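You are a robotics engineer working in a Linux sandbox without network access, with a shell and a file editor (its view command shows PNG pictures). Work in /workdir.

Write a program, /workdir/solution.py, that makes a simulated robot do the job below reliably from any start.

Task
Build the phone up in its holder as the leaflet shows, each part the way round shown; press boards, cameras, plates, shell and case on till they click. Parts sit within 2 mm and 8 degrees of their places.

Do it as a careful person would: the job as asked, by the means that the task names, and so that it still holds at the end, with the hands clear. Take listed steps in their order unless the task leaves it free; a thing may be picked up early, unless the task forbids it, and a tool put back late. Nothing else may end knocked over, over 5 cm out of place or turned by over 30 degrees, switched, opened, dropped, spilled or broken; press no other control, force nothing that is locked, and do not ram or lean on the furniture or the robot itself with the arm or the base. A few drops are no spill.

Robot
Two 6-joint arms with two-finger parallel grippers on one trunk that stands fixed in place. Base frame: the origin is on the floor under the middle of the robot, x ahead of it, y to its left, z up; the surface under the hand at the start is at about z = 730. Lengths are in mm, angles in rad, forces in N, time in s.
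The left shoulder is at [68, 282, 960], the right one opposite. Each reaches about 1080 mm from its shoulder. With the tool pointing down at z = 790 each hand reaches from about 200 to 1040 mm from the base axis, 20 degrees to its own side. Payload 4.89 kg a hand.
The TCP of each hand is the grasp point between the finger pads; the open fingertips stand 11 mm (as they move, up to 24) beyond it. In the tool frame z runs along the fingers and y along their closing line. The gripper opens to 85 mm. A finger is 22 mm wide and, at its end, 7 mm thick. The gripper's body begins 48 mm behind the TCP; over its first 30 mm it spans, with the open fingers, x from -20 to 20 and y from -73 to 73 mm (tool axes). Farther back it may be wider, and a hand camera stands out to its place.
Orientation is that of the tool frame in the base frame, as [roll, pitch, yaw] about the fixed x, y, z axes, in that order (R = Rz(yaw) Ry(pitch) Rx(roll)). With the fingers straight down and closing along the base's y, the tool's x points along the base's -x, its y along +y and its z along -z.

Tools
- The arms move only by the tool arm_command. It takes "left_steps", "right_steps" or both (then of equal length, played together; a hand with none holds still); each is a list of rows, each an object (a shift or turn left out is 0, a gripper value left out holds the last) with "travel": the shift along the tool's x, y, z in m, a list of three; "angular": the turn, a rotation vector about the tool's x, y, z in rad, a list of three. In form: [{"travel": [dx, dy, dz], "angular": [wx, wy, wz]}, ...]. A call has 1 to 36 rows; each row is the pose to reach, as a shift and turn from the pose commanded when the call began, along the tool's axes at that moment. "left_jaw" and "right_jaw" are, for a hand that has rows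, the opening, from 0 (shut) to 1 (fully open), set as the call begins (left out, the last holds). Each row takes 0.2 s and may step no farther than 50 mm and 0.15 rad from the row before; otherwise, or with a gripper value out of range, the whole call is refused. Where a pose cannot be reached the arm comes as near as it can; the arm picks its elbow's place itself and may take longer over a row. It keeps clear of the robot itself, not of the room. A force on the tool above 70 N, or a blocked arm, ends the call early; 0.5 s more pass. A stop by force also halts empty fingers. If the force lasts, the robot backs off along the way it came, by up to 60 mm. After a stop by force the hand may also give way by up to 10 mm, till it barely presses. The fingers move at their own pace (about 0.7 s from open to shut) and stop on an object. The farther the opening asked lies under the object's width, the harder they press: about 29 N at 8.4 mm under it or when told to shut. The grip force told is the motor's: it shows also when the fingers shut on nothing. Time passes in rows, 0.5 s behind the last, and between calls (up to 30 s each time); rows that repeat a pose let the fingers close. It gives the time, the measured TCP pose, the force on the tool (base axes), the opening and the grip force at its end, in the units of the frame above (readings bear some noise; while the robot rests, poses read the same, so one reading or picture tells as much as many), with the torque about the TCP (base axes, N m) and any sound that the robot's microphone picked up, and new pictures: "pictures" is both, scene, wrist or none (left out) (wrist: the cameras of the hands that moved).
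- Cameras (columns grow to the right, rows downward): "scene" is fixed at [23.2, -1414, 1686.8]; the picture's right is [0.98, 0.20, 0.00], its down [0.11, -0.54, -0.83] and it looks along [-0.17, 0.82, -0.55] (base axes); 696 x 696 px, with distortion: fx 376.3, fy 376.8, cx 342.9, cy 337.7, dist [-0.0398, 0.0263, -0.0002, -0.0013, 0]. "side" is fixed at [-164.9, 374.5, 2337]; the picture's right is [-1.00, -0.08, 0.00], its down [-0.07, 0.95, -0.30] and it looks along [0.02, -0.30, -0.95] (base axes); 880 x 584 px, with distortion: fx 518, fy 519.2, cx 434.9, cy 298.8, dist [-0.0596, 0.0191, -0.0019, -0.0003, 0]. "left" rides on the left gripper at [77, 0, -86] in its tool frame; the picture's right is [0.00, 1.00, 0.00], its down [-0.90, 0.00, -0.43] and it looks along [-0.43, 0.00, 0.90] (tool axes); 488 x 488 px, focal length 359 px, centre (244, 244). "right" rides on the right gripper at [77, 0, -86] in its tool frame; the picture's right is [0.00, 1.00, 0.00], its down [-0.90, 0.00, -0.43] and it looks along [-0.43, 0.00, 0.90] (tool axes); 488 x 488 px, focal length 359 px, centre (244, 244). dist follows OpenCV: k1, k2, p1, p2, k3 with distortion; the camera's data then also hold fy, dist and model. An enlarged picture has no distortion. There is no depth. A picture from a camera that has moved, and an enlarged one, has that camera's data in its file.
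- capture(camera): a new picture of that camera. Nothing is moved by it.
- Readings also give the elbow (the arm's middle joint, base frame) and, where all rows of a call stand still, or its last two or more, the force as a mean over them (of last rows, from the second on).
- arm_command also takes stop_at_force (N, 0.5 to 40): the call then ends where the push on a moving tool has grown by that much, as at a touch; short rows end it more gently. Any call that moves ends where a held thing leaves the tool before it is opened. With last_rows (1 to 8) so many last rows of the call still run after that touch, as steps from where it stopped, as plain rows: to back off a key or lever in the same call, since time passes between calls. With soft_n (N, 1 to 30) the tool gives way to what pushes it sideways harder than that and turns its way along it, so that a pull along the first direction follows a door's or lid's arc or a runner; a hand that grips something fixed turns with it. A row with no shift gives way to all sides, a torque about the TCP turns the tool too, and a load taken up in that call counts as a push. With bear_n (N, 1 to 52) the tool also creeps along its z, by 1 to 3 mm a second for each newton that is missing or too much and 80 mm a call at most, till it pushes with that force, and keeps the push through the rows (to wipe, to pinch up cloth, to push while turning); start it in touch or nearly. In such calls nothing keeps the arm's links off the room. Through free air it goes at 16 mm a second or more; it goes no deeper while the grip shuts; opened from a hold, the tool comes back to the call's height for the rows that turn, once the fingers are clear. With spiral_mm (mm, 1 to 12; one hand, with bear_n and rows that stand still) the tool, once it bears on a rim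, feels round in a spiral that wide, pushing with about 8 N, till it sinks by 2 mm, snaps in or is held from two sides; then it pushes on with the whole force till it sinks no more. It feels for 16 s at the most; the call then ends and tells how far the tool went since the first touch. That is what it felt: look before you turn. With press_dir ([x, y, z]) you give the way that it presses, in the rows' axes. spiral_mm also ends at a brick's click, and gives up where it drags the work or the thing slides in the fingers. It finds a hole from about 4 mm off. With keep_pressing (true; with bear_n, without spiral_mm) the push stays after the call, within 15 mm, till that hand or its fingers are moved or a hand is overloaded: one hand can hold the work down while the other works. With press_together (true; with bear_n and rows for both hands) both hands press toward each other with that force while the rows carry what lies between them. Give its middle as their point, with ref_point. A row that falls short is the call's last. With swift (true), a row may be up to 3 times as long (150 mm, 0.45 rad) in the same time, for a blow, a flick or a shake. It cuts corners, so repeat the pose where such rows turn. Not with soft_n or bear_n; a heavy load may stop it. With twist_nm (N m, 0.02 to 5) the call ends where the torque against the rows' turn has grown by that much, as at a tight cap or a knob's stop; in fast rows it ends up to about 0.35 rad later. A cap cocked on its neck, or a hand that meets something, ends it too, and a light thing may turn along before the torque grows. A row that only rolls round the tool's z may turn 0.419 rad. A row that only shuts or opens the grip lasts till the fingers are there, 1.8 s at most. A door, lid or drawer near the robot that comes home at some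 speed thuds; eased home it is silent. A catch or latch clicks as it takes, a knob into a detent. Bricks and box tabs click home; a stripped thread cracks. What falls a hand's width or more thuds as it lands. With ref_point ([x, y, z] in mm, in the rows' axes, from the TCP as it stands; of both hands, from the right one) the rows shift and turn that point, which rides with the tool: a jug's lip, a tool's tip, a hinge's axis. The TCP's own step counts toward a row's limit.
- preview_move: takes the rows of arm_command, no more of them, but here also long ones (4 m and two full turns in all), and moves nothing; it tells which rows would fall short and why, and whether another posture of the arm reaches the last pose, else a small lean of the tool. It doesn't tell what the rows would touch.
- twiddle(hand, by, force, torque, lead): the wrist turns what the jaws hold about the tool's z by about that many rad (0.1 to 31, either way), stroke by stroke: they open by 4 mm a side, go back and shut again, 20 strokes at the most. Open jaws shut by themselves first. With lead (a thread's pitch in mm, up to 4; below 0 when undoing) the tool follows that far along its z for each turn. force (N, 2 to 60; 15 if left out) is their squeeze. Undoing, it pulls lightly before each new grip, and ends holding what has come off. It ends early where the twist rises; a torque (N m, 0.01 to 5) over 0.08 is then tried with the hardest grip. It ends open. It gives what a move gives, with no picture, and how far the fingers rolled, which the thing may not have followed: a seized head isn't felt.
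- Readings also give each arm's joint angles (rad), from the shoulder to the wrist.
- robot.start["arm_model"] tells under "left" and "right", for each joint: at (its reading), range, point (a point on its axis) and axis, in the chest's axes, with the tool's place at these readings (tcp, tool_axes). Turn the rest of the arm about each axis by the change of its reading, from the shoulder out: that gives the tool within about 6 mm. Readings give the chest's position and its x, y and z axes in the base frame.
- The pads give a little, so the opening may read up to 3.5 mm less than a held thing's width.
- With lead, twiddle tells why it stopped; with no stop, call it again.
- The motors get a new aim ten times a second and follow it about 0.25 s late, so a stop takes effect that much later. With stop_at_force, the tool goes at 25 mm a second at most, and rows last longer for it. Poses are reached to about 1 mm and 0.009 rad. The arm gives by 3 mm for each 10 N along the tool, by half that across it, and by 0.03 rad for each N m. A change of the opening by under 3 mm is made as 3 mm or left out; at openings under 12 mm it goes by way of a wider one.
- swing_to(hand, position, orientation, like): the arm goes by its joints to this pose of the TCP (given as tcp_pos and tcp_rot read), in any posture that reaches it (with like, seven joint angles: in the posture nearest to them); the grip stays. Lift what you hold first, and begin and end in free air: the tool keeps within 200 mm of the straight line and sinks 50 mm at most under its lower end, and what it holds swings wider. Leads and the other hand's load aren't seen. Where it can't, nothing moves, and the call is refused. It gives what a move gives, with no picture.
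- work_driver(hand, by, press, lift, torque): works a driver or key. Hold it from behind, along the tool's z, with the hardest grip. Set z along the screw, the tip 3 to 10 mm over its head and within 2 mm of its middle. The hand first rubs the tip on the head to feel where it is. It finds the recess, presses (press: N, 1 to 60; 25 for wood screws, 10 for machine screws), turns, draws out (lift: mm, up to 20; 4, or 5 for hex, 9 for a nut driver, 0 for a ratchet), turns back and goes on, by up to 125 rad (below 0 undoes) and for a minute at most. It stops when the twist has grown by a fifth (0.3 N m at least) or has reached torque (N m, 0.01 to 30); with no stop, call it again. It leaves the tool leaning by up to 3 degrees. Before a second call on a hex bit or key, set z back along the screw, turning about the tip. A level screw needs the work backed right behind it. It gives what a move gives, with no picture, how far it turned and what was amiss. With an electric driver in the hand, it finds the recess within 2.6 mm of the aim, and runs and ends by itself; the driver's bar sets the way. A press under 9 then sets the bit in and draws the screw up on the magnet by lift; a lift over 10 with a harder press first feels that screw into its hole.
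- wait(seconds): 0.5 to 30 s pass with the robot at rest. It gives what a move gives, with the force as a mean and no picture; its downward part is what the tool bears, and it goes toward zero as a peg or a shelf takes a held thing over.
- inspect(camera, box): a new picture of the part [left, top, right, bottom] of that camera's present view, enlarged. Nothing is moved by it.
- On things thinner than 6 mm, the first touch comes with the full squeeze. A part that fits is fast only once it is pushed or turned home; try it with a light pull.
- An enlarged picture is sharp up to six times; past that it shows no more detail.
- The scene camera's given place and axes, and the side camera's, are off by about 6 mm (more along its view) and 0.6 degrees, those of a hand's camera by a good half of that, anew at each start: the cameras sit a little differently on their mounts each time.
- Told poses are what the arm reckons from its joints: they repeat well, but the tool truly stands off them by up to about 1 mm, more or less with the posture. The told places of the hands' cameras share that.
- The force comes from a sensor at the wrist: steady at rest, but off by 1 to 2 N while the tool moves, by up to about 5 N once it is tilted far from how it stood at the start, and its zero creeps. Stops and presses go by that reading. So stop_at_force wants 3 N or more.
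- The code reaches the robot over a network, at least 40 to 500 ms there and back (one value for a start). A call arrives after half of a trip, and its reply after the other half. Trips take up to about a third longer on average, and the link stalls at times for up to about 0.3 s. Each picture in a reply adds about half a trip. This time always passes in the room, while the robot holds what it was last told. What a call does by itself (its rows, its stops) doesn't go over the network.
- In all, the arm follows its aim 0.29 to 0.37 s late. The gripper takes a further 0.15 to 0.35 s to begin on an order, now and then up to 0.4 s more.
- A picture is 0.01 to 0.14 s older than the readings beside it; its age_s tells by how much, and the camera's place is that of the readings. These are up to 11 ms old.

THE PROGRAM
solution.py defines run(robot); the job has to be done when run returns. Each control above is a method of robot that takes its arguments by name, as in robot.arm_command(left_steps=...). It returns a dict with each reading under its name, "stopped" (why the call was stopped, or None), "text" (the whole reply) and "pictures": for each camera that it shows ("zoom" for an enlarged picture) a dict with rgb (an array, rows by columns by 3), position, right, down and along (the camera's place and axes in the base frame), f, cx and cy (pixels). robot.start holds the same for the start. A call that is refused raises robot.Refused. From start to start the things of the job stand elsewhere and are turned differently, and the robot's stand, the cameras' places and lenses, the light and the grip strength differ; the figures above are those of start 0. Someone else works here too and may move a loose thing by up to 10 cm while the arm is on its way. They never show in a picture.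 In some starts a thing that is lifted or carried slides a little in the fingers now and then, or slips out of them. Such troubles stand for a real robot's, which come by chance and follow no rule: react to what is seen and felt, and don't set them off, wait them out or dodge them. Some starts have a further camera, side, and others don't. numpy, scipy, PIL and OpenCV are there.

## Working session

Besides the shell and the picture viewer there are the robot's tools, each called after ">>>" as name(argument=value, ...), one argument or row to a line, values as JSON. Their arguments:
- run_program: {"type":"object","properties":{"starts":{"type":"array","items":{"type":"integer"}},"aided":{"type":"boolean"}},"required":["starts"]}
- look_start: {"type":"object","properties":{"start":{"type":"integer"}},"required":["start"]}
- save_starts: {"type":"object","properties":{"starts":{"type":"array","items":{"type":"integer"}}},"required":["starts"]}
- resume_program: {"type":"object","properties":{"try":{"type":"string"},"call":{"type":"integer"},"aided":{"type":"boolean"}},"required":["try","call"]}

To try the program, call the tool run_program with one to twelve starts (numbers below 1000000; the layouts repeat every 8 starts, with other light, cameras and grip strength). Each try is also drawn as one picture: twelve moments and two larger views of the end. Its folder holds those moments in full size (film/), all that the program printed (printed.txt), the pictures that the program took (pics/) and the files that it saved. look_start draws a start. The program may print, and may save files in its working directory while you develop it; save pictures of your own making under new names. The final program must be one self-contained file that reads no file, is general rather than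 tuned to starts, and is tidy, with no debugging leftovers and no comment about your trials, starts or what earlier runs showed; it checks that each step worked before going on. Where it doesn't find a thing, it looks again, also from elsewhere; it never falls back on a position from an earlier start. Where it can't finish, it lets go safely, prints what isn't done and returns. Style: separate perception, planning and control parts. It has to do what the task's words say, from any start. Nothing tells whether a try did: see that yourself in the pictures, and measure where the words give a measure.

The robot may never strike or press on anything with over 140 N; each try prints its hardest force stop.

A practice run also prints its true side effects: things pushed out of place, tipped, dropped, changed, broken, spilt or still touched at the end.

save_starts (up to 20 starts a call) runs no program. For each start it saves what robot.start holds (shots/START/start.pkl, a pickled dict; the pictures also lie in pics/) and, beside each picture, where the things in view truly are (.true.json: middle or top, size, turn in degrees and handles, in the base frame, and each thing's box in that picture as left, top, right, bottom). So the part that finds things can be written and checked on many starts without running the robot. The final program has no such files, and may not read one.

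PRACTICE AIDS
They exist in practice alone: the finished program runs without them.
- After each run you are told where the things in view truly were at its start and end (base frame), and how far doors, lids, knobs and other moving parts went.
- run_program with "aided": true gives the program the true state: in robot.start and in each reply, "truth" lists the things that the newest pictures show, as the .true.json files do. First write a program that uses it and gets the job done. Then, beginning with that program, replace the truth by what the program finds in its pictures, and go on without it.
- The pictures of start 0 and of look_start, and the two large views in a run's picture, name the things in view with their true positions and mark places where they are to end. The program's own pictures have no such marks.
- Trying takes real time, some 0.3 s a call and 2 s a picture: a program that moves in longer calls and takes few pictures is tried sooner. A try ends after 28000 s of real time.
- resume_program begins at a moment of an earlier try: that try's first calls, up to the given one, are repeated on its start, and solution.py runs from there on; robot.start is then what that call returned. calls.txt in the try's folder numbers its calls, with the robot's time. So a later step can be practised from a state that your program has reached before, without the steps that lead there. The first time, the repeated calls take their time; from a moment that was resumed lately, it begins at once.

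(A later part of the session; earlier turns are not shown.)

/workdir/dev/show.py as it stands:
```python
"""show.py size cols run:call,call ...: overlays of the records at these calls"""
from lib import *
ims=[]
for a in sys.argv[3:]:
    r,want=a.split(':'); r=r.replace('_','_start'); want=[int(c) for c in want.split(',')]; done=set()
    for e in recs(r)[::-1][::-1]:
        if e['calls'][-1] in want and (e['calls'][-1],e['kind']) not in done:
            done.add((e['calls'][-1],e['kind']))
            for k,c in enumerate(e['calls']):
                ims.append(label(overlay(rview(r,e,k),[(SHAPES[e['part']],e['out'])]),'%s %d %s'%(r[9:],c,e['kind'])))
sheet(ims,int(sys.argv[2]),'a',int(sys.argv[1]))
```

```bash
cd /workdir; cat dev/src/30_planning.py
```

```text
# ======================================================================================
# Planning
# ======================================================================================
# A solid is a box, held as the 4 x 4 matrix that maps the cube from -1 to 1 onto it.
# The tip frame has the tool's axes and its origin midway between the ends of the fingers.

BITE = 3.5              # how far the pads should reach below a part's upper edge
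SHALLOW = 2.2           # at less than this they hold a part only with a corner, and only when they lean a little
MAX_YAW, MAX_TILT = rad(125), rad(56)
TIPPING = rad(75)       # a flat part that is let go at this tilt falls on its underside
CUBE = box_corners((-1, -1, -1), (1, 1, 1))

Grasp = namedtuple('Grasp', 'tips width bite slack way')
Grasp.__doc__ = "The tip frame in the part's frame, width and depth gripped, the play of each open finger, the way out."
Plan = namedtuple('Plan', 'cost grasp goal')


def finger_length(opening):
    """How far the fingertips stand beyond the TCP: they swing on links of 57 mm."""
    return 24.1 - 57 + np.sqrt(57 ** 2 - ((opening - 11) / 2) ** 2)


def upright(yaw=0.0, pitch=0.0):
    """The tool pointing down, leant forwards and then turned about the vertical, in degrees."""
    return turn(EZ, rad(yaw)) @ turn(EY, rad(pitch) + np.pi)


def viewpoint(point, orientation, away, camera):
    """The tool pose of that orientation at which its camera looks at the point from that far away."""
    turned = orientation @ camera
    return placed(turned, point - away * turned[:3, 2]) @ inv(camera)


def solid(x0, x1, y0, y1, z0, z1):
    return pose(((x0 + x1) / 2, (y0 + y1) / 2, (z0 + z1) / 2), np.diag([x1 - x0, y1 - y0, z1 - z0]) / 2)


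def part_solids(part):
    shape = SHAPES[part.name]
    return np.array([solid(p.x - p.sx / 2, p.x + p.sx / 2, p.y - p.sy / 2, p.y + p.sy / 2, p.z0, p.z1 + 0.7 * (p.corner * 2 == p.sx))
                     for p in shape.prisms if p.z1 > p.z0])


def hand_solids(width, slack=0.0):
    """The fingers, swept from that width to their open place, then palm, camera and wrist; in the tip frame."""
    inner, outer = width / 2, width / 2 + slack + PAD_THICKNESS
    fingers = [solid(-half, half, *sorted((s * inner, s * (outer + back))), -72, -start)
               for s in (1, -1) for half, back, start in ((PAD_HALF_WIDTH, 0, 0), (8, 7.3, 5.5))]
    palm = 65 + 0.12 * width
    return np.array(fingers + [solid(-22, 22, -palm, palm, -110, -50), solid(55, 100, -25, 25, -150, -100),
                               solid(-48, 48, -48, 48, -330, -100)])


def grown(solids, sideways, upwards):
    """The solids made larger by a margin to the sides and above."""
    solids = np.array(solids)
    edges = solids[:, :3, :3]
    lengths = norm(edges, axis=1, keepdims=True)
    edges *= 1 + np.where(np.abs(edges[:, 2:]) > 0.7 * lengths, upwards, sideways) / lengths
    return solids


def corners_of(solids):
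    return np.vstack([apply(S, CUBE) for S in solids])


def headroom(moving, fixed, way=EZ, offsets=((0, 0, 0),)):
    """For each offset of the moving solids: how far they must go along way to be clear of the fixed ones for good."""
    a, b = (s.reshape(-1, 3, 4) for s in np.broadcast_arrays(moving[:, None, :3], fixed[None, :, :3]))
    ea, eb = (unit(s[..., :3].swapaxes(1, 2)) for s in (a, b))
    axes = np.concatenate([ea, eb, np.cross(ea[:, :, None], eb[:, None]).reshape(-1, 9, 3)], 1)
    axes = unit(np.where(norm(axes, axis=2, keepdims=True) < 1e-3, way, axes))
    axes *= np.where(axes @ way < 0, -1, 1)[..., None]
    reach = (np.abs(axes @ a[..., :3]).sum(2) + np.abs(axes @ b[..., :3]).sum(2))[..., None]
    gap, moves = axes @ (a - b)[..., 3:], axes @ np.transpose(offsets)
    rate = np.maximum(axes @ way, 1e-6)[..., None]
    enter, leave = ((-reach - gap - moves) / rate).max(1), ((reach - gap - moves) / rate).min(1)
    return np.where(enter < leave, leave, -np.inf).max(0)


def near(solids, point):
    """Those of the solids that a hand at the point may meet: the taller they are, the farther off."""
    inside = np.clip(np.einsum('kij,j->ki', inv(solids), np.r_[point, 1]), -1, 1)
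    height = solids[:, 2, 3] + np.abs(solids[:, 2, :3]).sum(1) - point[2]
    return solids[norm(np.einsum('kij,kj->ki', solids, inside)[:, :3] - point, axis=1) < 130 + 2 * np.maximum(height, 0)]


def up_axis(T):
    """The axis of the thing's own frame that points most nearly upwards."""
    k = np.argmax(np.abs(T[2, :3]))
    return np.eye(3)[k] * np.sign(T[2, k])


def best_way_round(part, T, frame):
    """Of the poses that look the same as T, the one that is turned least from frame, or is rolled about its x."""
    alike = [T @ turn(EZ, 2 * np.pi * k / part.ways) for k in range(part.ways)]
    return max(alike, key=lambda other: other[:3, 0] @ frame[:3, 0] + 0.5 * other[:3, 1] @ frame[:3, 1])


def attitude(tool):
    """The tool's orientation as a lean about x and about y, after a turn about the vertical."""
    lean = unit(np.cross(tool[:3, 2], EZ)) * np.arccos(np.clip(-tool[2, 2], -1, 1))
    return np.r_[lean[:2], heading(turn(lean, -1) @ tool @ inv(upright()))]


def posture_cost(tool):
    """How awkward the tool's orientation is; infinite where it shouldn't be used."""
    lean = np.arccos(np.clip(-tool[2, 2], -1, 1))
    yaw = abs(np.arctan2(-tool[0, 1] - tool[1, 0], tool[1, 1] - tool[0, 0]))
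    return 1.5 * lean + 1.5 * lean ** 2 + 0.2 * yaw if lean < MAX_TILT and yaw < MAX_YAW else np.inf


def grasp_families(part, T):
    """For each closing direction and pitch: the tips' orientation and places (part's frame), width, bites and costs."""
    body = part_solids(part)[0]
    half, up = np.diag(body)[:3], up_axis(T)
    wanted = BITE if half[2] < 5 else 2 * BITE
    for closing in np.vstack([np.eye(3), -np.eye(3)]):
        width = 2 * half @ np.abs(closing)
        if closing @ up or not 4 < width < WIDEST - 10:
            continue
        along = np.cross(up, closing)
        length, top = 2 * half @ np.abs(along), body[:3, 3] + up * half
        span = min(length / 2 + 7, 14)
        spots = np.linspace(-0.5, 0.5, 41) * min(length, 60)
        for pitch in rad([0, -12, 12, -20, 20, -25, 25, -40, 40, -50, 50, -55, 55]):
            R = pose(rotation=np.c_[along, closing, -up]) @ turn(EY, pitch)
            if not np.isfinite(posture_cost(T @ R)):
                continue
            corner = -PAD_HALF_WIDTH * np.sign(pitch) * R[:3, 0]
            offsets, depths = (g.ravel() for g in np.meshgrid(np.arange(-span, span + 0.1, 0.7),
                                                              np.arange(0.5, wanted + 1.5 - corner @ up, 0.35)))
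            places = top + np.outer(offsets, along) - np.outer(depths + corner @ up, up)
            edge = (top + spots[:, None] * along - places[:, None]) @ R[:3, :3]
            inside = np.minimum(2 * (PAD_HALF_WIDTH - np.abs(edge[..., 0])), -edge[..., 2])
            bite, share = inside.max(1), np.clip(inside / wanted, 0, 1)
            hold = np.minimum(share.mean(1) * min(length, 60) / min(length, 12), share.max(1))
            off_centre = np.abs(share @ spots) / np.maximum(share.sum(1), 1e-6)
            pinch = depths < SHALLOW
            bite[pinch], off_centre[pinch] = depths[pinch], np.abs(offsets + corner @ along)[pinch]
            hold[pinch] = (0.15 + 0.03 * depths[pinch]) * (off_centre[pinch] < length / 2 - 1.5) * (rad(15) < abs(pitch) < rad(30))
            cost = 12 * (1 - hold) ** 1.5 + 0.1 * off_centre + 0.02 * np.abs(offsets) + 0.1 * np.abs(bite - wanted - 0.5)
            good = (hold > 0.14) & (bite < 9)
            if good.any():
                yield R, places[good], width, bite[good], cost[good] + posture_cost(T @ R)


def plan_handling(part, T, goals, obstacles, guide, reachable, failed=()):
    """The best grasp of the part at T that can also set it down at one of the goals, or None.

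    Up to the height guide above a goal, its walls lead a part that is let go.
    Grasps like the failed ones (tip frames, as they stood) cost more.
    """
    best = Plan(np.inf, None, None)
    here = near(obstacles, T[:3, 3])
    for R, places, width, bite, cost in sorted(grasp_families(part, T), key=lambda family: family[-1].min()):
        ends = sorted(((goal, extra + posture_cost(goal @ R)) for goal, extra in goals), key=lambda end: end[1])
        for other in (other for other in failed if angle_between(T @ R, other) < rad(7)):
            cost += 1.5 * np.exp(-norm(apply(T, places) - other[:3, 3], axis=1) / 12)
        if not ends or cost.min() + ends[0][1] >= best.cost:
            continue
        closing = T[:3, :3] @ R[:3, 1]
        way = unit(EZ - closing[2] * closing)
        slack, crowding = np.zeros(len(places)), np.full(len(places), np.inf)
        left = np.flatnonzero(cost + ends[0][1] < best.cost)
        for play, margin, penalty in ((1.2, 0.4, 3.0), (1.7, 0.8, 1.2), (2.5, 1.3, 0.0)):
            hand = T @ R @ hand_solids(width, play)
            left = left[headroom(hand, grown(here, margin, 0.15 + margin / 4), way, places[left] @ T[:3, :3].T) <= 0]
            slack[left], crowding[left] = play, penalty
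        for goal, extra in ends:
            left = np.flatnonzero(cost + crowding + extra < best.cost)
            if not len(left):
                break
            drop = release_height(goal @ R, width, obstacles, places[left] @ goal[:3, :3].T)
            total = (cost + crowding)[left] + extra + 0.5 * drop + 1.5 * np.maximum(drop - guide, 0)
            total[drop > guide + (3 if guide else 0.6)] = np.inf
            k = left[total.argmin()]
            grasp = Grasp(placed(R, places[k]), width, bite[k], slack[k], way)
            if total.min() < best.cost:
                if not reachable(T @ grasp.tips):
                    break
                if reachable(goal @ grasp.tips):
                    best = Plan(total.min(), grasp, goal)
    return best if best.grasp else None


def release_height(tips, width, obstacles, offsets=((0, 0, 0),), margin=0.8):
    """How far above that pose the fingers must stay so that they can open."""
    there = grown(near(obstacles, tips[:3, 3]), margin, 0.35)
    return np.maximum(headroom(tips @ hand_solids(width, 1.8), there, EZ, offsets), 0)


def plan_drag(part, T, obstacles, skip):
    """How the shut fingers can draw a hemmed-in part into the open: their tip frame and the shift, or None.

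    So many of the best ways are skipped.
    """
    solids, middle = T @ part_solids(part), apply(T, SHAPES[part.name].middle)
    here, paths = near(obstacles, middle), []
    for sixteenth, length in product(range(16), (8, 16, 30)):
        path = np.linspace(0, length, 7)[:, None] * turn(EZ, sixteenth * np.pi / 8)[:3, 0]
        blocked = headroom(solids, here, EZ, path) > 1
        cramped = [headroom(grown(solids[:1], room, 0), here, EZ, path[-1:])[0] > 1 for room in (2, 5, 9, 13, 18)]
        if not blocked[-1]:
            paths.append((2 * blocked.mean() + np.mean(cramped) + length / 200, path))
    spots = np.array(list(product(range(-16, 17, 2), range(-16, 17, 2), [0])), float)
    for _, path in sorted(paths, key=lambda option: option[0])[skip:]:
        holds = []
        for tips in (placed(upright(yaw), middle) for yaw in (0, 30, -30, 60, -60, 90)):
            hand = tips @ hand_solids(0)
            contact = headroom(hand[0:4:2], grown(solids, -1.5, 0), EZ, spots)
            free = contact > np.max([headroom(hand, grown(here, 0.8, 0.3), EZ, spots + step) for step in path], 0)
            holds += [(norm(spot), shift(*spot[:2], z) @ tips) for spot, z in zip(spots[free], contact[free])]
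        if holds:
            return min(holds, key=lambda hold: hold[0])[1], path[-1]
    return None


class Bench:
    """What one arm knows of the bench, in the terms of its own readings."""

    def __init__(self, side, chassis, fitted, reachable):
        self.side, self.chassis, self.fitted, self.reachable = side, chassis, fitted, reachable
        self.tray = None
        self.loose = {}     # where the parts that aren't fitted were last known
        self.failed = []    # the tip frames of grasps that did not hold
        self.sighted = []   # each part and pose that a handling has set out from

    def height(self, level):
        return self.chassis[2, 3] + level

    def seat(self, part):
        return self.chassis @ shift(*part.seat)

    def stand(self, part):
        return self.tray @ shift(*part.stand, PEDESTAL - TRAY)

    def pedestal(self, part):
        x, y = SHAPES[part.name].size[:2] * PEDESTAL_SHARE / 2
        return self.stand(part) @ solid(-x, x, -y, y, MAT - PEDESTAL, 0)

    def over_chassis(self, point):
        return bool(np.all(np.abs(apply(inv(self.chassis), point)[:2]) < SHAPES['chassis'].size[:2] / 2))

    def blocks(self, table):
        return self.chassis @ np.array([solid(*row[:4], MAT, row[4]) for row in table])

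    def supports(self):
        """The table, the holder, the tray and its pedestals."""
        x, y = SHAPES['tray'].size[:2] / 2
        fixed = [self.chassis @ solid(-500, 500, -600, 600, MAT - 30, MAT), self.tray @ solid(-x, x, -y, y, MAT - TRAY - 5, 0)]
        return np.array([*fixed, *self.blocks(HOLDER_BLOCKS), *(self.pedestal(part) for part in PARTS if part.side == self.side)])

    def neighbours(self, but):
        """The loose parts, with room for what a distant picture leaves open."""
        return [S for part, T in self.loose.items() if part != but for S in grown(T @ part_solids(part), 1, 3)]

    def surroundings(self):
        """The unknown things behind and beside the work area."""
        return self.chassis @ np.array([shift(110, 0, MAT) @ turn(EY, rad(27)) @ solid(0, 300, -600, 600, 0, 400),
                                        solid(-250, 200, 340, 600, MAT, 115), solid(-250, 200, -600, -340, MAT, 115)])

    def obstacles(self, but):
        """All that the hand must keep off."""
        fitted = [S for part in self.fitted if part != but for S in self.seat(part) @ part_solids(part)]
        return np.array([*self.supports(), *self.surroundings(), *self.blocks(CHASSIS_BLOCKS), *fitted, *self.neighbours(but)])

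    def in_bounds(self, point):
        """Whether the point lies in the work area."""
        x, y, z = apply(inv(self.chassis), point)
        return -225 < x < 115 and abs(y) < 335 and MAT - 15 < z < 35

    def has_room(self, tips):
        """Whether the open hand, with its tip frame there, keeps off the surroundings."""
        return headroom(tips @ hand_solids(WIDEST), grown(self.surroundings(), -5, 0))[0] <= 0

    def can_lie(self, part, T):
        """Whether a part at T neither floats nor is sunk into what bears it."""
        solids = T @ part_solids(part)
        if self.over_chassis(apply(T, SHAPES[part.name].middle)) and corners_of(solids)[:, 2].min() < self.height(-1):
            return False
        sunk = headroom(grown(solids[:1], -1.5, 0), self.supports())[0] > 2.5
        return not sunk and headroom(grown(solids, 1.5, 0), self.obstacles(part))[0] > -3

    def doubt(self, part, T):
        """What speaks against a part at T: that it can't lie so, or that handling it from there changed nothing."""
        before = sum(other == part and distance(SHAPES[part.name], T, P) < 2 and T[2, :3] @ P[2, :3] > 0.94 for other, P in self.sighted)
        return 0.5 * (not self.can_lie(part, self.rested(part, T))) + 0.04 * before

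    def rested(self, part, T):
        """A measured pose, levelled if it is nearly level and set on what bears it if it nearly is."""
        shape = SHAPES[part.name]
        if angle_between(T, levelled(T)) < rad(4):
            T = centred(shape, levelled(T), apply(T, shape.middle))
            levels = (MAT, TRAY, PEDESTAL, FLOOR)
        else:
            levels = (MAT, TRAY)
        lowest = corners_of(T @ part_solids(part))[:, 2].min()
        bearing = [self.height(level) - lowest for level in levels]
        gap = min(bearing, key=abs)
        return shift(z=gap) @ T if abs(gap) < 1.4 else T

    def fallen(self, part, T):
        """Where a part that is lost at T is likeliest to lie."""
        T = centred(SHAPES[part.name], levelled(T), apply(T, SHAPES[part.name].middle))
        return shift(z=headroom(T @ part_solids(part), self.obstacles(part))[0]) @ T

    def stands(self, part, lie, turning):
        """Poses on free pedestals where the part can wait, lying so, each with a cost.

        For turning it over, the fingers must be able to reach down beside the pedestal.
        """
        shape, options = SHAPES[part.name], []
        for owner in (other for other in PARTS if other.side == self.side):
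            for quarter in range(4):
                T = turn(EZ, quarter * np.pi / 2) @ lie
                size, room = np.abs(T[:3, :3]) @ shape.size, SHAPES[owner.name].size[:2] * PEDESTAL_SHARE
                T = centred(shape, self.stand(owner) @ T, apply(self.stand(owner), (0, 0, size[2] / 2)))
                others = np.array(self.neighbours(part) or [self.chassis @ solid(-1, 1, -1, 1, -1, 1)])
                if np.any(room < 0.3 * size[:2]) or headroom(grown(T @ part_solids(part), 4, 0), others)[0] > 0:
                    continue
                if turning and size[1] > room[1] + 2 and size[1] >= size[0] - 1:
                    options.append((T, owner.stand[0] / 30))
                elif not turning and np.all(room < size[:2] - 1):
                    options.append((T, 0.5 * (owner != part) + 4 * (quarter > 0) + owner.stand[0] / 300))
        return sorted(options, key=lambda option: option[1])[:6]

    def delivery(self, part):
        """Where the fingers bring the part: its seat, or for the SIM carrier the mouth of its slot."""
        return self.seat(part) @ shift(x=-SLOT_ENTRY * (part is SIM))

    def in_slot(self, T):
        """Whether the nose of the SIM carrier, at T, is inside its slot."""
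        x, y, z = apply(inv(self.seat(SIM)) @ T, (SHAPES[SIM.name].high[0], 0, 0))
        return x > SHAPES[SIM.name].low[0] and abs(y) < 2.5 and abs(z) < 2.5 and angle_between(T, self.chassis) < rad(14)

    def delivered(self, part, T):
        return self.in_slot(T) if part is SIM else self.is_at(T, self.seat(part), 1.6, 3.2, 7)

    def is_at(self, T, goal, sideways, proud, angle):
        off = (inv(goal) @ T)[:3, 3]
        return norm(off[:2]) < sideways and -1 < off[2] < proud and angle_between(T, goal) < rad(angle)

    def clearings(self, part, lies):
        """Poses on the free mat with the part in one of these lies, each with a cost."""
        shape, options = SHAPES[part.name], []
        for lie, eighth, x in product(lies, range(8), CLEARING):
            T = centred(shape, turn(EZ, eighth * np.pi / 4) @ lie, np.array([x, 0, 0]))
            options.append((self.chassis @ shift(z=MAT - apply(T, shape.corners)[:, 2].min()) @ T, 0))
        return options

    def plan(self, part, T, haste=0.0):
        """The next handling of the part: to its seat if a grasp allows that, else aside into a better lie.

        With more haste, a poorer grasp is good enough to go straight to the seat.
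        """
        obstacles = self.obstacles(part)

        def onward(start):
            return plan_handling(part, start, [(self.delivery(part), 0)], obstacles, part.guide, self.reachable, self.failed)

        def aside(goals, fall=0):
            fresh = [(goal, cost) for goal, cost in goals if not self.is_at(T, goal, 3, 2, 10)]
            return plan_handling(part, T, fresh, obstacles, fall, self.reachable, self.failed)

        up, same = up_axis(T), pose(rotation=np.round((turn(EZ, -heading_of(levelled(T))) @ levelled(T))[:3, :3]))
        if up[2] < 0 and not part.tumbles:
            tipped = [turn(axis, sign * TIPPING) for axis in (EX, EY) for sign in (1, -1)]
            return (aside(self.clearings(part, tipped), 6) or aside(self.stands(part, same, False))
                    or aside(self.clearings(part, [same])))
        direct, stands = onward(T), self.stands(part, np.eye(4), False)[:4]
        later = [(goal, cost, onward(goal)) for goal, cost in stands]
        least = min((plan.cost for _, _, plan in later if plan), default=np.inf)
        excess = direct.cost - least if direct and direct.grasp.bite >= SHALLOW else np.inf
        if excess < 1.2 + haste:
            return direct
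        plan = aside([(goal, cost + plan.cost - least) for goal, cost, plan in later if plan])
        if plan or direct:
            return plan if plan and excess > 0.4 * plan.cost else direct
        plan = aside(self.stands(part, turn(EX, np.pi / 2), True)) if up[2] < 0 else None
        return plan or aside(self.stands(part, same, up[2] < 1)) or aside(self.clearings(part, [same]))
```

```bash
cd /workdir; python3 dev/show.py 480 3 036_4:79,81,98,100,212,214 2>&1 | tail -3
```

```text
(no output)
```

View /workdir/pics/a.png

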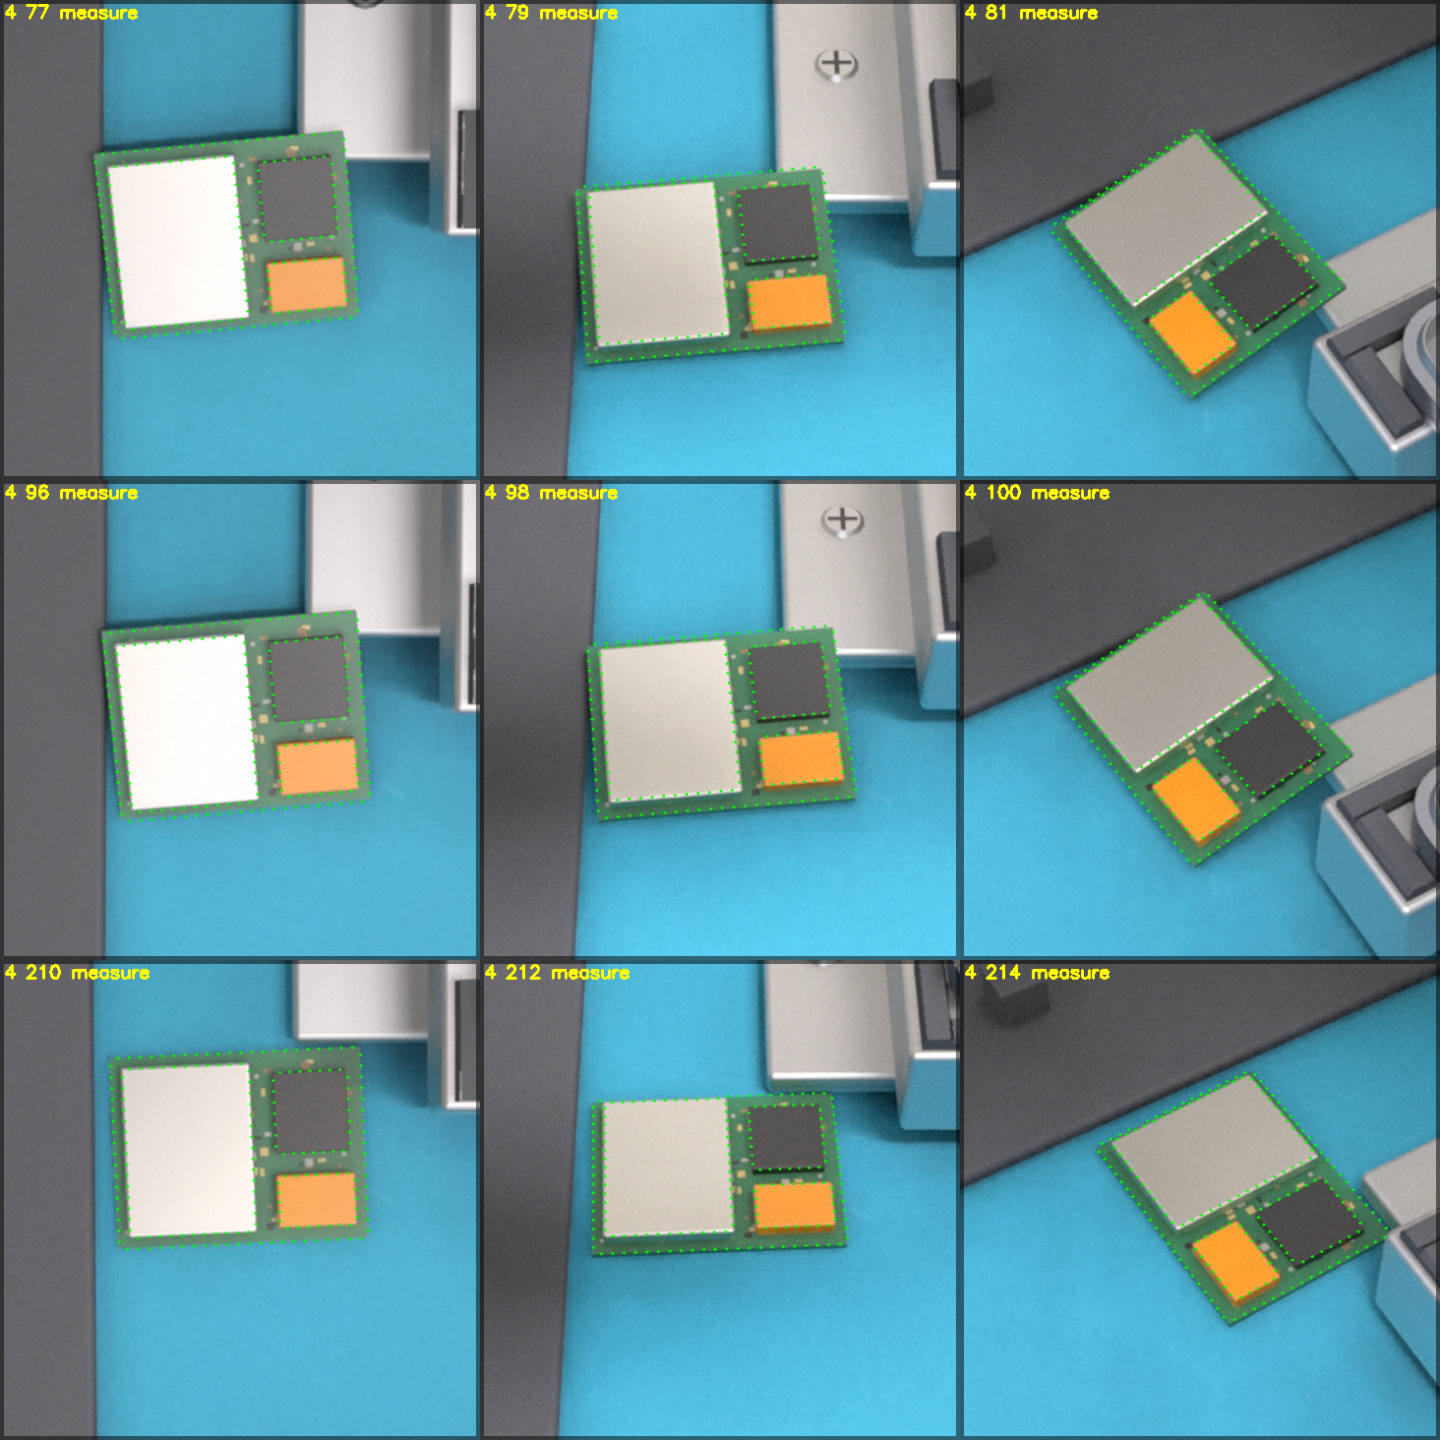

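```bash
cd /workdir; cat dev/src/40_control.py; cat dev/hooks.py; cat dev/sum.sh; cat dev/build.py
```

```text
# ======================================================================================
# Control
# ======================================================================================

ARM_STIFFNESS = 2.7     # N/mm along the tool
DRAG_FORCE = 4
PINCH_FORCE = 7         # on what a flat part lies on; it keeps the fingertips from riding up over the part's edges


class Trouble(Exception):
    """A step did not go as planned."""


class OutOfReach(Trouble):
    """The arm fell short of a pose."""


class Lost(Trouble):
    """A part is nowhere to be seen."""


def glide(start, end, step, angle=0.13):
    """Poses on the straight way from start to end, the end included."""
    x = untwist(inv(start) @ end)
    count = int(max(1, np.ceil(norm(x[:3]) / step - 1e-6), np.ceil(norm(x[3:]) / angle)))
    return [start @ twist(x * k / count) for k in range(1, count + 1)]


def sweep(start, end, step, angle):
    """As glide, for a tool that points downwards: it turns by way of its usual heading, not round the back."""
    a, b = (np.r_[T[:3, 3], attitude(T)] for T in (start, end))
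    count = int(np.ceil(max(1, norm((b - a)[:3]) / step, (norm((b - a)[3:5]) + abs(b[5] - a[5])) / angle)))
    return [placed(turn(np.r_[x[3:5], 0], 1) @ turn(EZ, x[5]) @ upright(), x[:3]) for x in np.linspace(a, b, count + 1)[1:]]


def nearest_on_path(poses, T):
    """The pose on the path through these poses that lies nearest to T."""
    dense = poses[:1] + [P for A, B in zip(poses, poses[1:]) for P in glide(A, B, 0.1, 0.002)]
    return min(dense, key=lambda P: norm(P[:3, 3] - T[:3, 3]) + 20 * angle_between(P, T))


class Arm:
    """One arm with its gripper and camera."""

    def __init__(self, robot, side):
        self.robot, self.side = robot, side
        self.mount = np.eye(4)          # how the camera sits off its nominal pose
        self.stretch = np.zeros(3)      # how the fingertips sit off theirs, as that camera sees it
        self.load = np.zeros((0, 3))    # corners of what the hand holds, in the tool's frame
        self.narrowest = 0.0            # the opening under which it has lost that
        self.clicks = 0
        self.reach = {}                 # which steep or near poses the arm can take
        self.posture = list(robot.start[side + '_joint angles'])
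        self.read(robot.start)
        self.aim = self.tcp
        picture = robot.start['pictures'][side]
        self.camera = inv(self.tcp) @ told_pose(picture)
        self.focal, self.pixels = picture['f'], len(picture['rgb'])

    def read(self, reply):
        rotation = Rotation.from_euler('xyz', reply[self.side + '_tcp_rot']).as_matrix()
        self.tcp = pose(reply[self.side + '_tcp_pos'], rotation)
        self.force = np.array(reply[self.side + '_contact_force'], float)
        self.opening = float(reply[self.side + '_opening'])
        self.stopped = reply['stopped']
        self.clicks += sum(line.startswith('heard') and ('snap' in line or 'click' in line)
                           for line in reply['text'].splitlines())

    def holding(self):
        return self.opening > self.narrowest

    def tips(self, opening):
        """The tip frame in the tool's frame."""
        return shift(*(self.stretch + finger_length(opening) * EZ))

    def rows(self, poses):
        steps = (untwist(inv(self.aim) @ T) for T in poses)
        return {self.side + '_steps': [dict(travel=(x[:3] / 1000).tolist(), angular=x[3:].tolist()) for x in steps]}

    def reachable(self, tips):
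        """Whether the arm can bring the fingertips to that pose, with some lean to spare."""
        x = attitude(tips)
        if norm(x[:2]) < rad(30) and abs(x[2]) < rad(100) and tips[0, 3] > 420:
            return True
        key = (*np.round(tips[:3, 3] / 25), *np.round(x / 0.1))
        if key not in self.reach:
            further = placed(turn(np.r_[x[:2], 0], 0.08) @ tips, tips[:3, 3]) @ inv(self.tips(20))
            path = sweep(self.aim, shift(z=50) @ further, 60, 0.25) + [further]
            self.reach[key] = 'fall short' not in self.robot.preview_move(**self.rows(path))['text']
        return self.reach[key]

    def play(self, poses, jaw=None, **options):
        """Runs through the poses; tells whether that went without a stop."""
        for first in range(0, len(poses), 36):
            batch = poses[first:first + 36]
            options.update(self.rows(batch))
            if jaw is not None:
                options[self.side + '_jaw'] = float(np.clip(jaw / WIDEST, 0, 1))
            self.read(self.robot.arm_command(**options))
            if self.stopped:
                on_path = "row's line" in self.stopped
                self.aim = nearest_on_path([self.aim] + batch, self.tcp) if on_path else self.tcp
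                return False
            self.aim = batch[-1]
        return True

    def go(self, *targets, step=40.0, rest=1, **options):
        poses = [self.aim]
        for target in targets:
            poses += glide(poses[-1], target, step)
        return self.play(poses[1:] + poses[-1:] * rest, **options)

    def set_jaw(self, opening):
        self.go(self.aim, jaw=opening, rest=4)

    def above(self, T, height):
        """T, raised if need be so that fingers and load are above that height."""
        ends = apply(self.tips(11), box_corners((-PAD_HALF_WIDTH, -12 - self.opening / 2, 0), (PAD_HALF_WIDTH, 12 + self.opening / 2, 0)))
        return shift(z=max(0.0, height - apply(T, np.vstack([ends, self.load]))[:, 2].min())) @ T

    def travel(self, target, height, jaw=None):
        """Goes up to that height, across and down to the target."""
        step, angle = (20, 0.09) if len(self.load) else (45, 0.14)
        poses = [self.aim]
        start, end = self.above(self.aim, height), self.above(target, height)
        if start[2, 3] > self.aim[2, 3] + 0.5:
            poses += glide(self.aim, start, step / 2) + [start]
            if jaw is not None:
                self.play(poses[1:])
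                poses = [self.aim]
        poses += [self.above(T, height) for T in sweep(start, end, step, angle)]
        if end[2, 3] > target[2, 3] + 0.5:
            poses += [end] + glide(end, target, step / 3)
        if self.play(poses[1:] + [target] * 2, jaw) and 2 < norm(self.tcp[:3, 3] - target[:3, 3]) < 20:
            self.go(target)
            self.aim = self.tcp
            self.go(target, step=5, rest=2)
        if self.stopped:
            raise Trouble(f'the {self.side} arm was {self.stopped.partition(";")[0]}')
        if norm(self.tcp[:3, 3] - target[:3, 3]) > 4 or angle_between(self.tcp, target) > 0.05:
            self.aim = self.tcp
            raise OutOfReach(f'the {self.side} arm did not get where it was sent')

    def unwind(self, target):
        """Rises and swings to the target in the posture that the arm had at the start."""
        self.go(shift(z=120) @ self.aim, step=20)
        angles = Rotation.from_matrix(target[:3, :3]).as_euler('xyz')
        self.read(self.robot.swing_to(hand=self.side, position=target[:3, 3].tolist(), orientation=angles.tolist(), like=self.posture))
        self.aim = self.tcp
        self.go(target)

    def trim(self, way=EZ):
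        """Takes a step against way in free air and corrects the aim by what the tool then reads.

        The arm ignores changes of under a millimetre, so the correction comes with the next step.
        """
        self.go(shift(*(-2.2 * way)) @ self.aim, rest=2)
        miss = self.tcp[:3, 3] - self.aim[:3, 3]
        turned = twist(np.r_[0, 0, 0, 0.8 * untwist(inv(self.aim) @ self.tcp)[3:]])
        self.aim = shift(*(0.65 * miss)) @ self.aim @ turned

    def lower(self, target, way=EZ, force=4):
        """Goes down along way to the target, or till it touches; gives the distance left."""
        last = shift(*(2.2 * way)) @ target
        if (self.aim[:3, 3] - last[:3, 3]) @ way < 1 or self.go(last, step=2.2, rest=0, stop_at_force=force):
            self.go(target, step=3.3, rest=2)
        return (self.tcp[:3, 3] - target[:3, 3]) @ way

    def feel(self, target, force=3):
        """Creeps towards the target till it touches; tells whether it did."""
        return not self.go(target, step=1.0, rest=1, stop_at_force=force)

    def pinch(self, opening, way):
        """Closes the fingers to that opening while their corners bear on the surface just below them."""
        bearing = self.feel(shift(*(-2.4 * way)) @ self.aim)
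        touching = self.aim
        if bearing:
            self.go(shift(*(-PINCH_FORCE / ARM_STIFFNESS * way)) @ touching, step=3)
        self.set_jaw(opening)
        self.go(touching, step=3, rest=2)

    def drag(self, target, pulls):
        """Bears on what lies at about the target and draws it through these shifts; gives how far it went."""
        if not self.feel(shift(z=-2) @ target):
            return np.zeros(3)
        bearing = shift(z=-DRAG_FORCE / ARM_STIFFNESS) @ self.aim
        self.go(bearing, step=3)
        self.go(*(shift(*pull) @ bearing for pull in pulls), step=3, stop_at_force=3 * DRAG_FORCE)
        went = self.aim[:3, 3] - bearing[:3, 3]
        self.go(shift(z=5) @ self.aim, step=2.5)
        return went

    def push(self, direction, force):
        """Pushes on what the tool touches with that force and draws back a little; gives how far it got."""
        start = self.aim
        self.go(shift(*(direction * force / 2)) @ start, step=1.2, rest=2, stop_at_force=force)
        reached = self.tcp
        self.go(shift(*(-2.5 * direction)) @ start, step=4)
        return reached

    def look(self, point=None, radius=None):
        """A picture; enlarged to a ball of that radius about the point, if these are given."""
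        half = u = v = self.pixels // 2
        if point is not None:
            q = apply(inv(self.tcp @ self.camera @ self.mount), point)
            half = int(np.clip(self.focal * radius / q[2], self.pixels / 12 + 1, half))
            u, v = np.clip(q[:2] / q[2] * self.focal + u, half, self.pixels - half).astype(int).tolist()
        reply = self.robot.inspect(camera=self.side, box=[u - half, v - half, u + half, v + half])
        if self.side + '_tcp_pos' in reply:
            self.read(reply)
        view = View(reply['pictures']['zoom'], self.tcp @ self.camera, self.mount)
        if self.opening > WIDEST - 3:
            for finger in (self.tcp @ self.tips(self.opening) @ hand_solids(self.opening - 2))[:4]:
                view.hide(apply(finger, CUBE))
        return view


# ---------------- dev hooks ----------------
import os, pickle, base64, time, traceback, builtins
np.set_printoptions(precision=2, suppress=True, linewidth=170)
STATE = None
SKIP = ()
class Spy:
    def __init__(s, robot, n=0): s._r, s.n, s.start, s.Refused, s.truth, s.log = robot, n, robot.start, robot.Refused, {}, []
    def __getattr__(s, k):
        f = getattr(s._r, k)
        def g(**a):
            r = s.last = f(**a); s.n += 1
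            for t in r.get('truth') or []: s.truth[t['name']] = t
            for l in r.get('text', '').splitlines():
                if l.startswith('heard') or (k == 'arm_command' and 'short' in l): print('  #%d' % s.n, l[:170])
            if r.get('stopped') and 'changed by as much' not in r['stopped']: print('  #%d' % s.n, r['stopped'][:170])
            return r
        return g
SPY = None; WORKERS = None; REC = []
def rel(T, part):
    b = WORKERS[part.side].bench; x = untwist(inv(b.chassis) @ T); return '%s %s' % (x[:3].round(1), np.degrees(x[3:]).round(1))
def off(A, B):
    x = untwist(inv(A) @ B); return '%s %s' % (x[:3], np.degrees(x[3:]).round(1))
def wrap(owner, name, after):
    f = owner[name] if isinstance(owner, dict) else getattr(owner, name)
    def g(*a, **k):
        r = f(*a, **k); after(r, *a, **k); return r
    owner.__setitem__(name, g) if isinstance(owner, dict) else setattr(owner, name, g)
def _look(v, arm, *a): v.call = SPY.n; LOOKED[SPY.n] = (v.pose, arm.tcp)
LOOKED = {}
wrap(Arm, 'look', _look)
def rec(kind, part, views, T, r, tool=None):
    REC.append(dict(kind=kind, part=part.name, calls=[v.call for v in views], poses=[v.pose for v in views], clear=[np.packbits(v.clear) for v in views] if any(v.clear[8:-8,8:-8].min()==0 for v in views) else None, T=T, out=r.pose, tool=tool, score=(r.edges, r.colour), chassis=WORKERS[part.side].bench.chassis))
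def _m(r, part, views, T, *_):
    rec('measure', part, views, T, r); b = WORKERS[part.side].bench
    print(' #%d measure %.2f/%.2f/%.2f' % (SPY.n, *r[1:4]), 'seat ' + off(b.seat(part), best_way_round(part, r.pose, b.chassis)) if norm(r.pose[:2, 3] - b.seat(part)[:2, 3]) < 15 else rel(r.pose, part))
wrap(globals(), 'measure', _m)
def _f(kind):
    def g(r, part, view, T, tool): rec(kind, part, [view], T, r, tool); print(' #%d %s %.2f/%.2f' % (SPY.n, kind, r.edges, r.colour), off(T, r.pose), 'open %.1f' % WORKERS[part.side].arm.opening)
    return g
wrap(globals(), 'follow', _f('follow')); wrap(globals(), 'as_gripped', lambda r, *a: _f('gripped')(r[0], *a))
def _h(r, imp, view, T, tool):
    part = next(p for p in PARTS if SHAPES[p.name].prisms is imp.prisms); rec('in_hand', part, [view], T, r, tool)
    print(' #%d in_hand %.2f' % (SPY.n, r.edges), '' if r.pose is T else 'SLID %s %.1f' % (tool[:3, :3].T @ (apply(r.pose, imp.middle) - apply(T, imp.middle)), np.degrees(angle_between(T, r.pose))), 'open %.1f' % WORKERS[part.side].arm.opening)
wrap(globals(), 'in_hand', _h)
def _ip(r, part, views, T): rec('in_place', part, views, T, r); print(' #%d in_place %.2f/%.2f/%.2f' % (SPY.n, *r[1:4]), off(T, r.pose))
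wrap(globals(), 'in_place', _ip)
def _p(p, b, part, T, *_):
    if p is None: return print(' no plan')
    g = p.grasp; e = lambda M: '%.0f/%.0f' % (np.degrees(attitude(M)[2]), np.degrees(np.arccos(min(1, -M[2, 2]))) * np.sign(M[2, 0] + 1e-6))
    print(' plan %.1f w %.1f bite %.1f slack %.1f at %s pick %s -> %s %s' % (p.cost, g.width, g.bite, g.slack, g.tips[:3, 3].round(1), e(T @ g.tips), (inv(b.chassis) @ p.goal)[:3, 3].round(), e(p.goal @ g.tips)))
wrap(Bench, 'plan', _p)
wrap(globals(), 'plan_drag', lambda r, part, T, *a: print(' nudge', r and ((r[0][:3, 3] - apply(T, SHAPES[part.name].middle)).round(1), round(np.degrees(attitude(r[0])[2])), r[1].round(1))))
wrap(Arm, 'drag', lambda r, arm, *a: print(' #%d dragged' % SPY.n, r, 'F', arm.force))
def _b(r, w): print('bearings', w.arm.side, w.bench.chassis[:3, 3], 'stretch', w.arm.stretch, 'tray', off(w.bench.chassis, w.bench.tray))
wrap(Worker, 'get_bearings', _b)
def _s(r, w):
    miss = [p.name for p in w.parts if p not in w.fitted and p not in w.bench.loose]
    if miss: print(' #%d survey misses' % SPY.n, miss)
wrap(Worker, 'survey', _s)
def state():
    return dict(n=SPY.n, fitted=[p.name for p in WORKERS['left'].fitted], **{k: dict(camera=w.arm.camera, mount=w.arm.mount, stretch=w.arm.stretch, aim=w.arm.aim, chassis=w.bench.chassis, tray=w.bench.tray, loose={p.name: T for p, T in w.bench.loose.items()}) for k, w in WORKERS.items() if w.bench})
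STATES = {}
def _ti(s, *a):
    Exception.__init__(s, *a)
    for w in (WORKERS or {}).values():
        if w.bench and norm(w.arm.aim[:3, 3] - w.home[:3, 3]) > 1: print('  #%d T: tcp-aim' % SPY.n, w.arm.tcp[:3, 3] - w.arm.aim[:3, 3], 'F', w.arm.force, 'open', w.arm.opening, (w.arm.stopped or '')[:60])
Trouble.__init__ = _ti
_fit = Worker.fit
def fit(w, part):
    STATES[SPY.n] = state(); print('== %s (call %d, cpu %.0f)' % (part.name, SPY.n, time.process_time()))
    if part.name in SKIP: return w.fitted.append(part)
    return _fit(w, part)
Worker.fit = fit
_assemble = assemble
def assemble(workers, fitted):
    global WORKERS
    WORKERS = workers
    if STATE:
        PN = {p.name: p for p in PARTS}; fitted += [PN[n] for n in STATE['fitted']]
        for k, w in workers.items():
            d = STATE[k]; w.arm.camera, w.arm.mount, w.arm.stretch, w.arm.aim = d['camera'], d['mount'], d['stretch'], d['aim'] if norm(d['aim'][:3, 3] - w.arm.tcp[:3, 3]) < 3 else w.arm.tcp
            w.bench = Bench(k, d['chassis'], fitted, w.arm.reachable); w.bench.tray = d['tray']; w.bench.loose = {PN[n]: T for n, T in d['loose'].items()}
    return (globals().get('experiment') or _assemble)(workers, fitted)
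_run = run
def run(robot):
    global SPY
    SPY = Spy(robot, STATE['n'] if STATE else 0)
    if STATE:
        SPY.start = dict(SPY.wait(seconds=0.5)); SPY.start['pictures'] = {k: SPY.capture(camera=k)['pictures'][k] for k in ('left', 'right')}
    try: _run(SPY)
    except Exception: print(traceback.format_exc()[-900:])
    finally:
        if WORKERS and all(w.bench for w in WORKERS.values()): STATES[SPY.n] = state()
        pickle.dump(dict(rec=REC, states=STATES, looked=LOOKED), open('dev.pkl', 'wb')); print('end call', SPY.n, 'cpu %.0f' % time.process_time()); print('.' * 1500 if os.environ.get('X') else ' ' * 2600 + '.')
#!/bin/bash
# sum.sh run : one line per start
for d in /workdir/runs/$1_start*; do echo -n "${d##*_start}: "; awk '/^== /{printf "|%s ",substr($2,1,4)} /^ plan/{printf "p"} /no plan/{printf "N"} /SLID/{printf "S"} /  DROP/{printf "D"} /  OFFSET/{printf "O"} /dragged/{printf "r"} / nudge/{printf "n"} /left the tool/&&/^  #/&&!/T: tcp/{printf "L"} /^Trying/{printf "!"} /  touch /{if($2>2.2||$2<-0.6)printf "(%.1f)",$2} /  press /{if($4>0)printf "*"; else printf "."} /pushed/{printf ">%.0f",$2} /GAVE UP/{printf " GAVEUP "} /Trouble:|Error|Not done/{printf "\n   %s",$0} /^end call/{printf " [%s,%s]",$3,$5}' $d/printed.txt; echo; done
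"""build.py [hooks.py] [x.py ...] [@run:call]"""
import sys,glob,os,pickle,base64
d=os.path.dirname(os.path.abspath(__file__))
src=''.join(open(f).read() for f in sorted(glob.glob(d+'/src/[0-9]*.py')))
src=src.rstrip('\n')+'\n'
for f in sys.argv[1:]:
    if f.startswith('@'):
        r,c=f[1:].split(':'); st=pickle.load(open(f'{d}/../runs/{r}/dev.pkl','rb'))['states'][int(c)]
        src+='\nSTATE = pickle.loads(base64.b64decode(%r))\n'%base64.b64encode(pickle.dumps(st))
    elif '=' in f: src+='\n'+f+'\n'
    else: src+='\n\n'+open(os.path.join(d,f)).read()
open(d+'/../solution.py','w').write(src)
```

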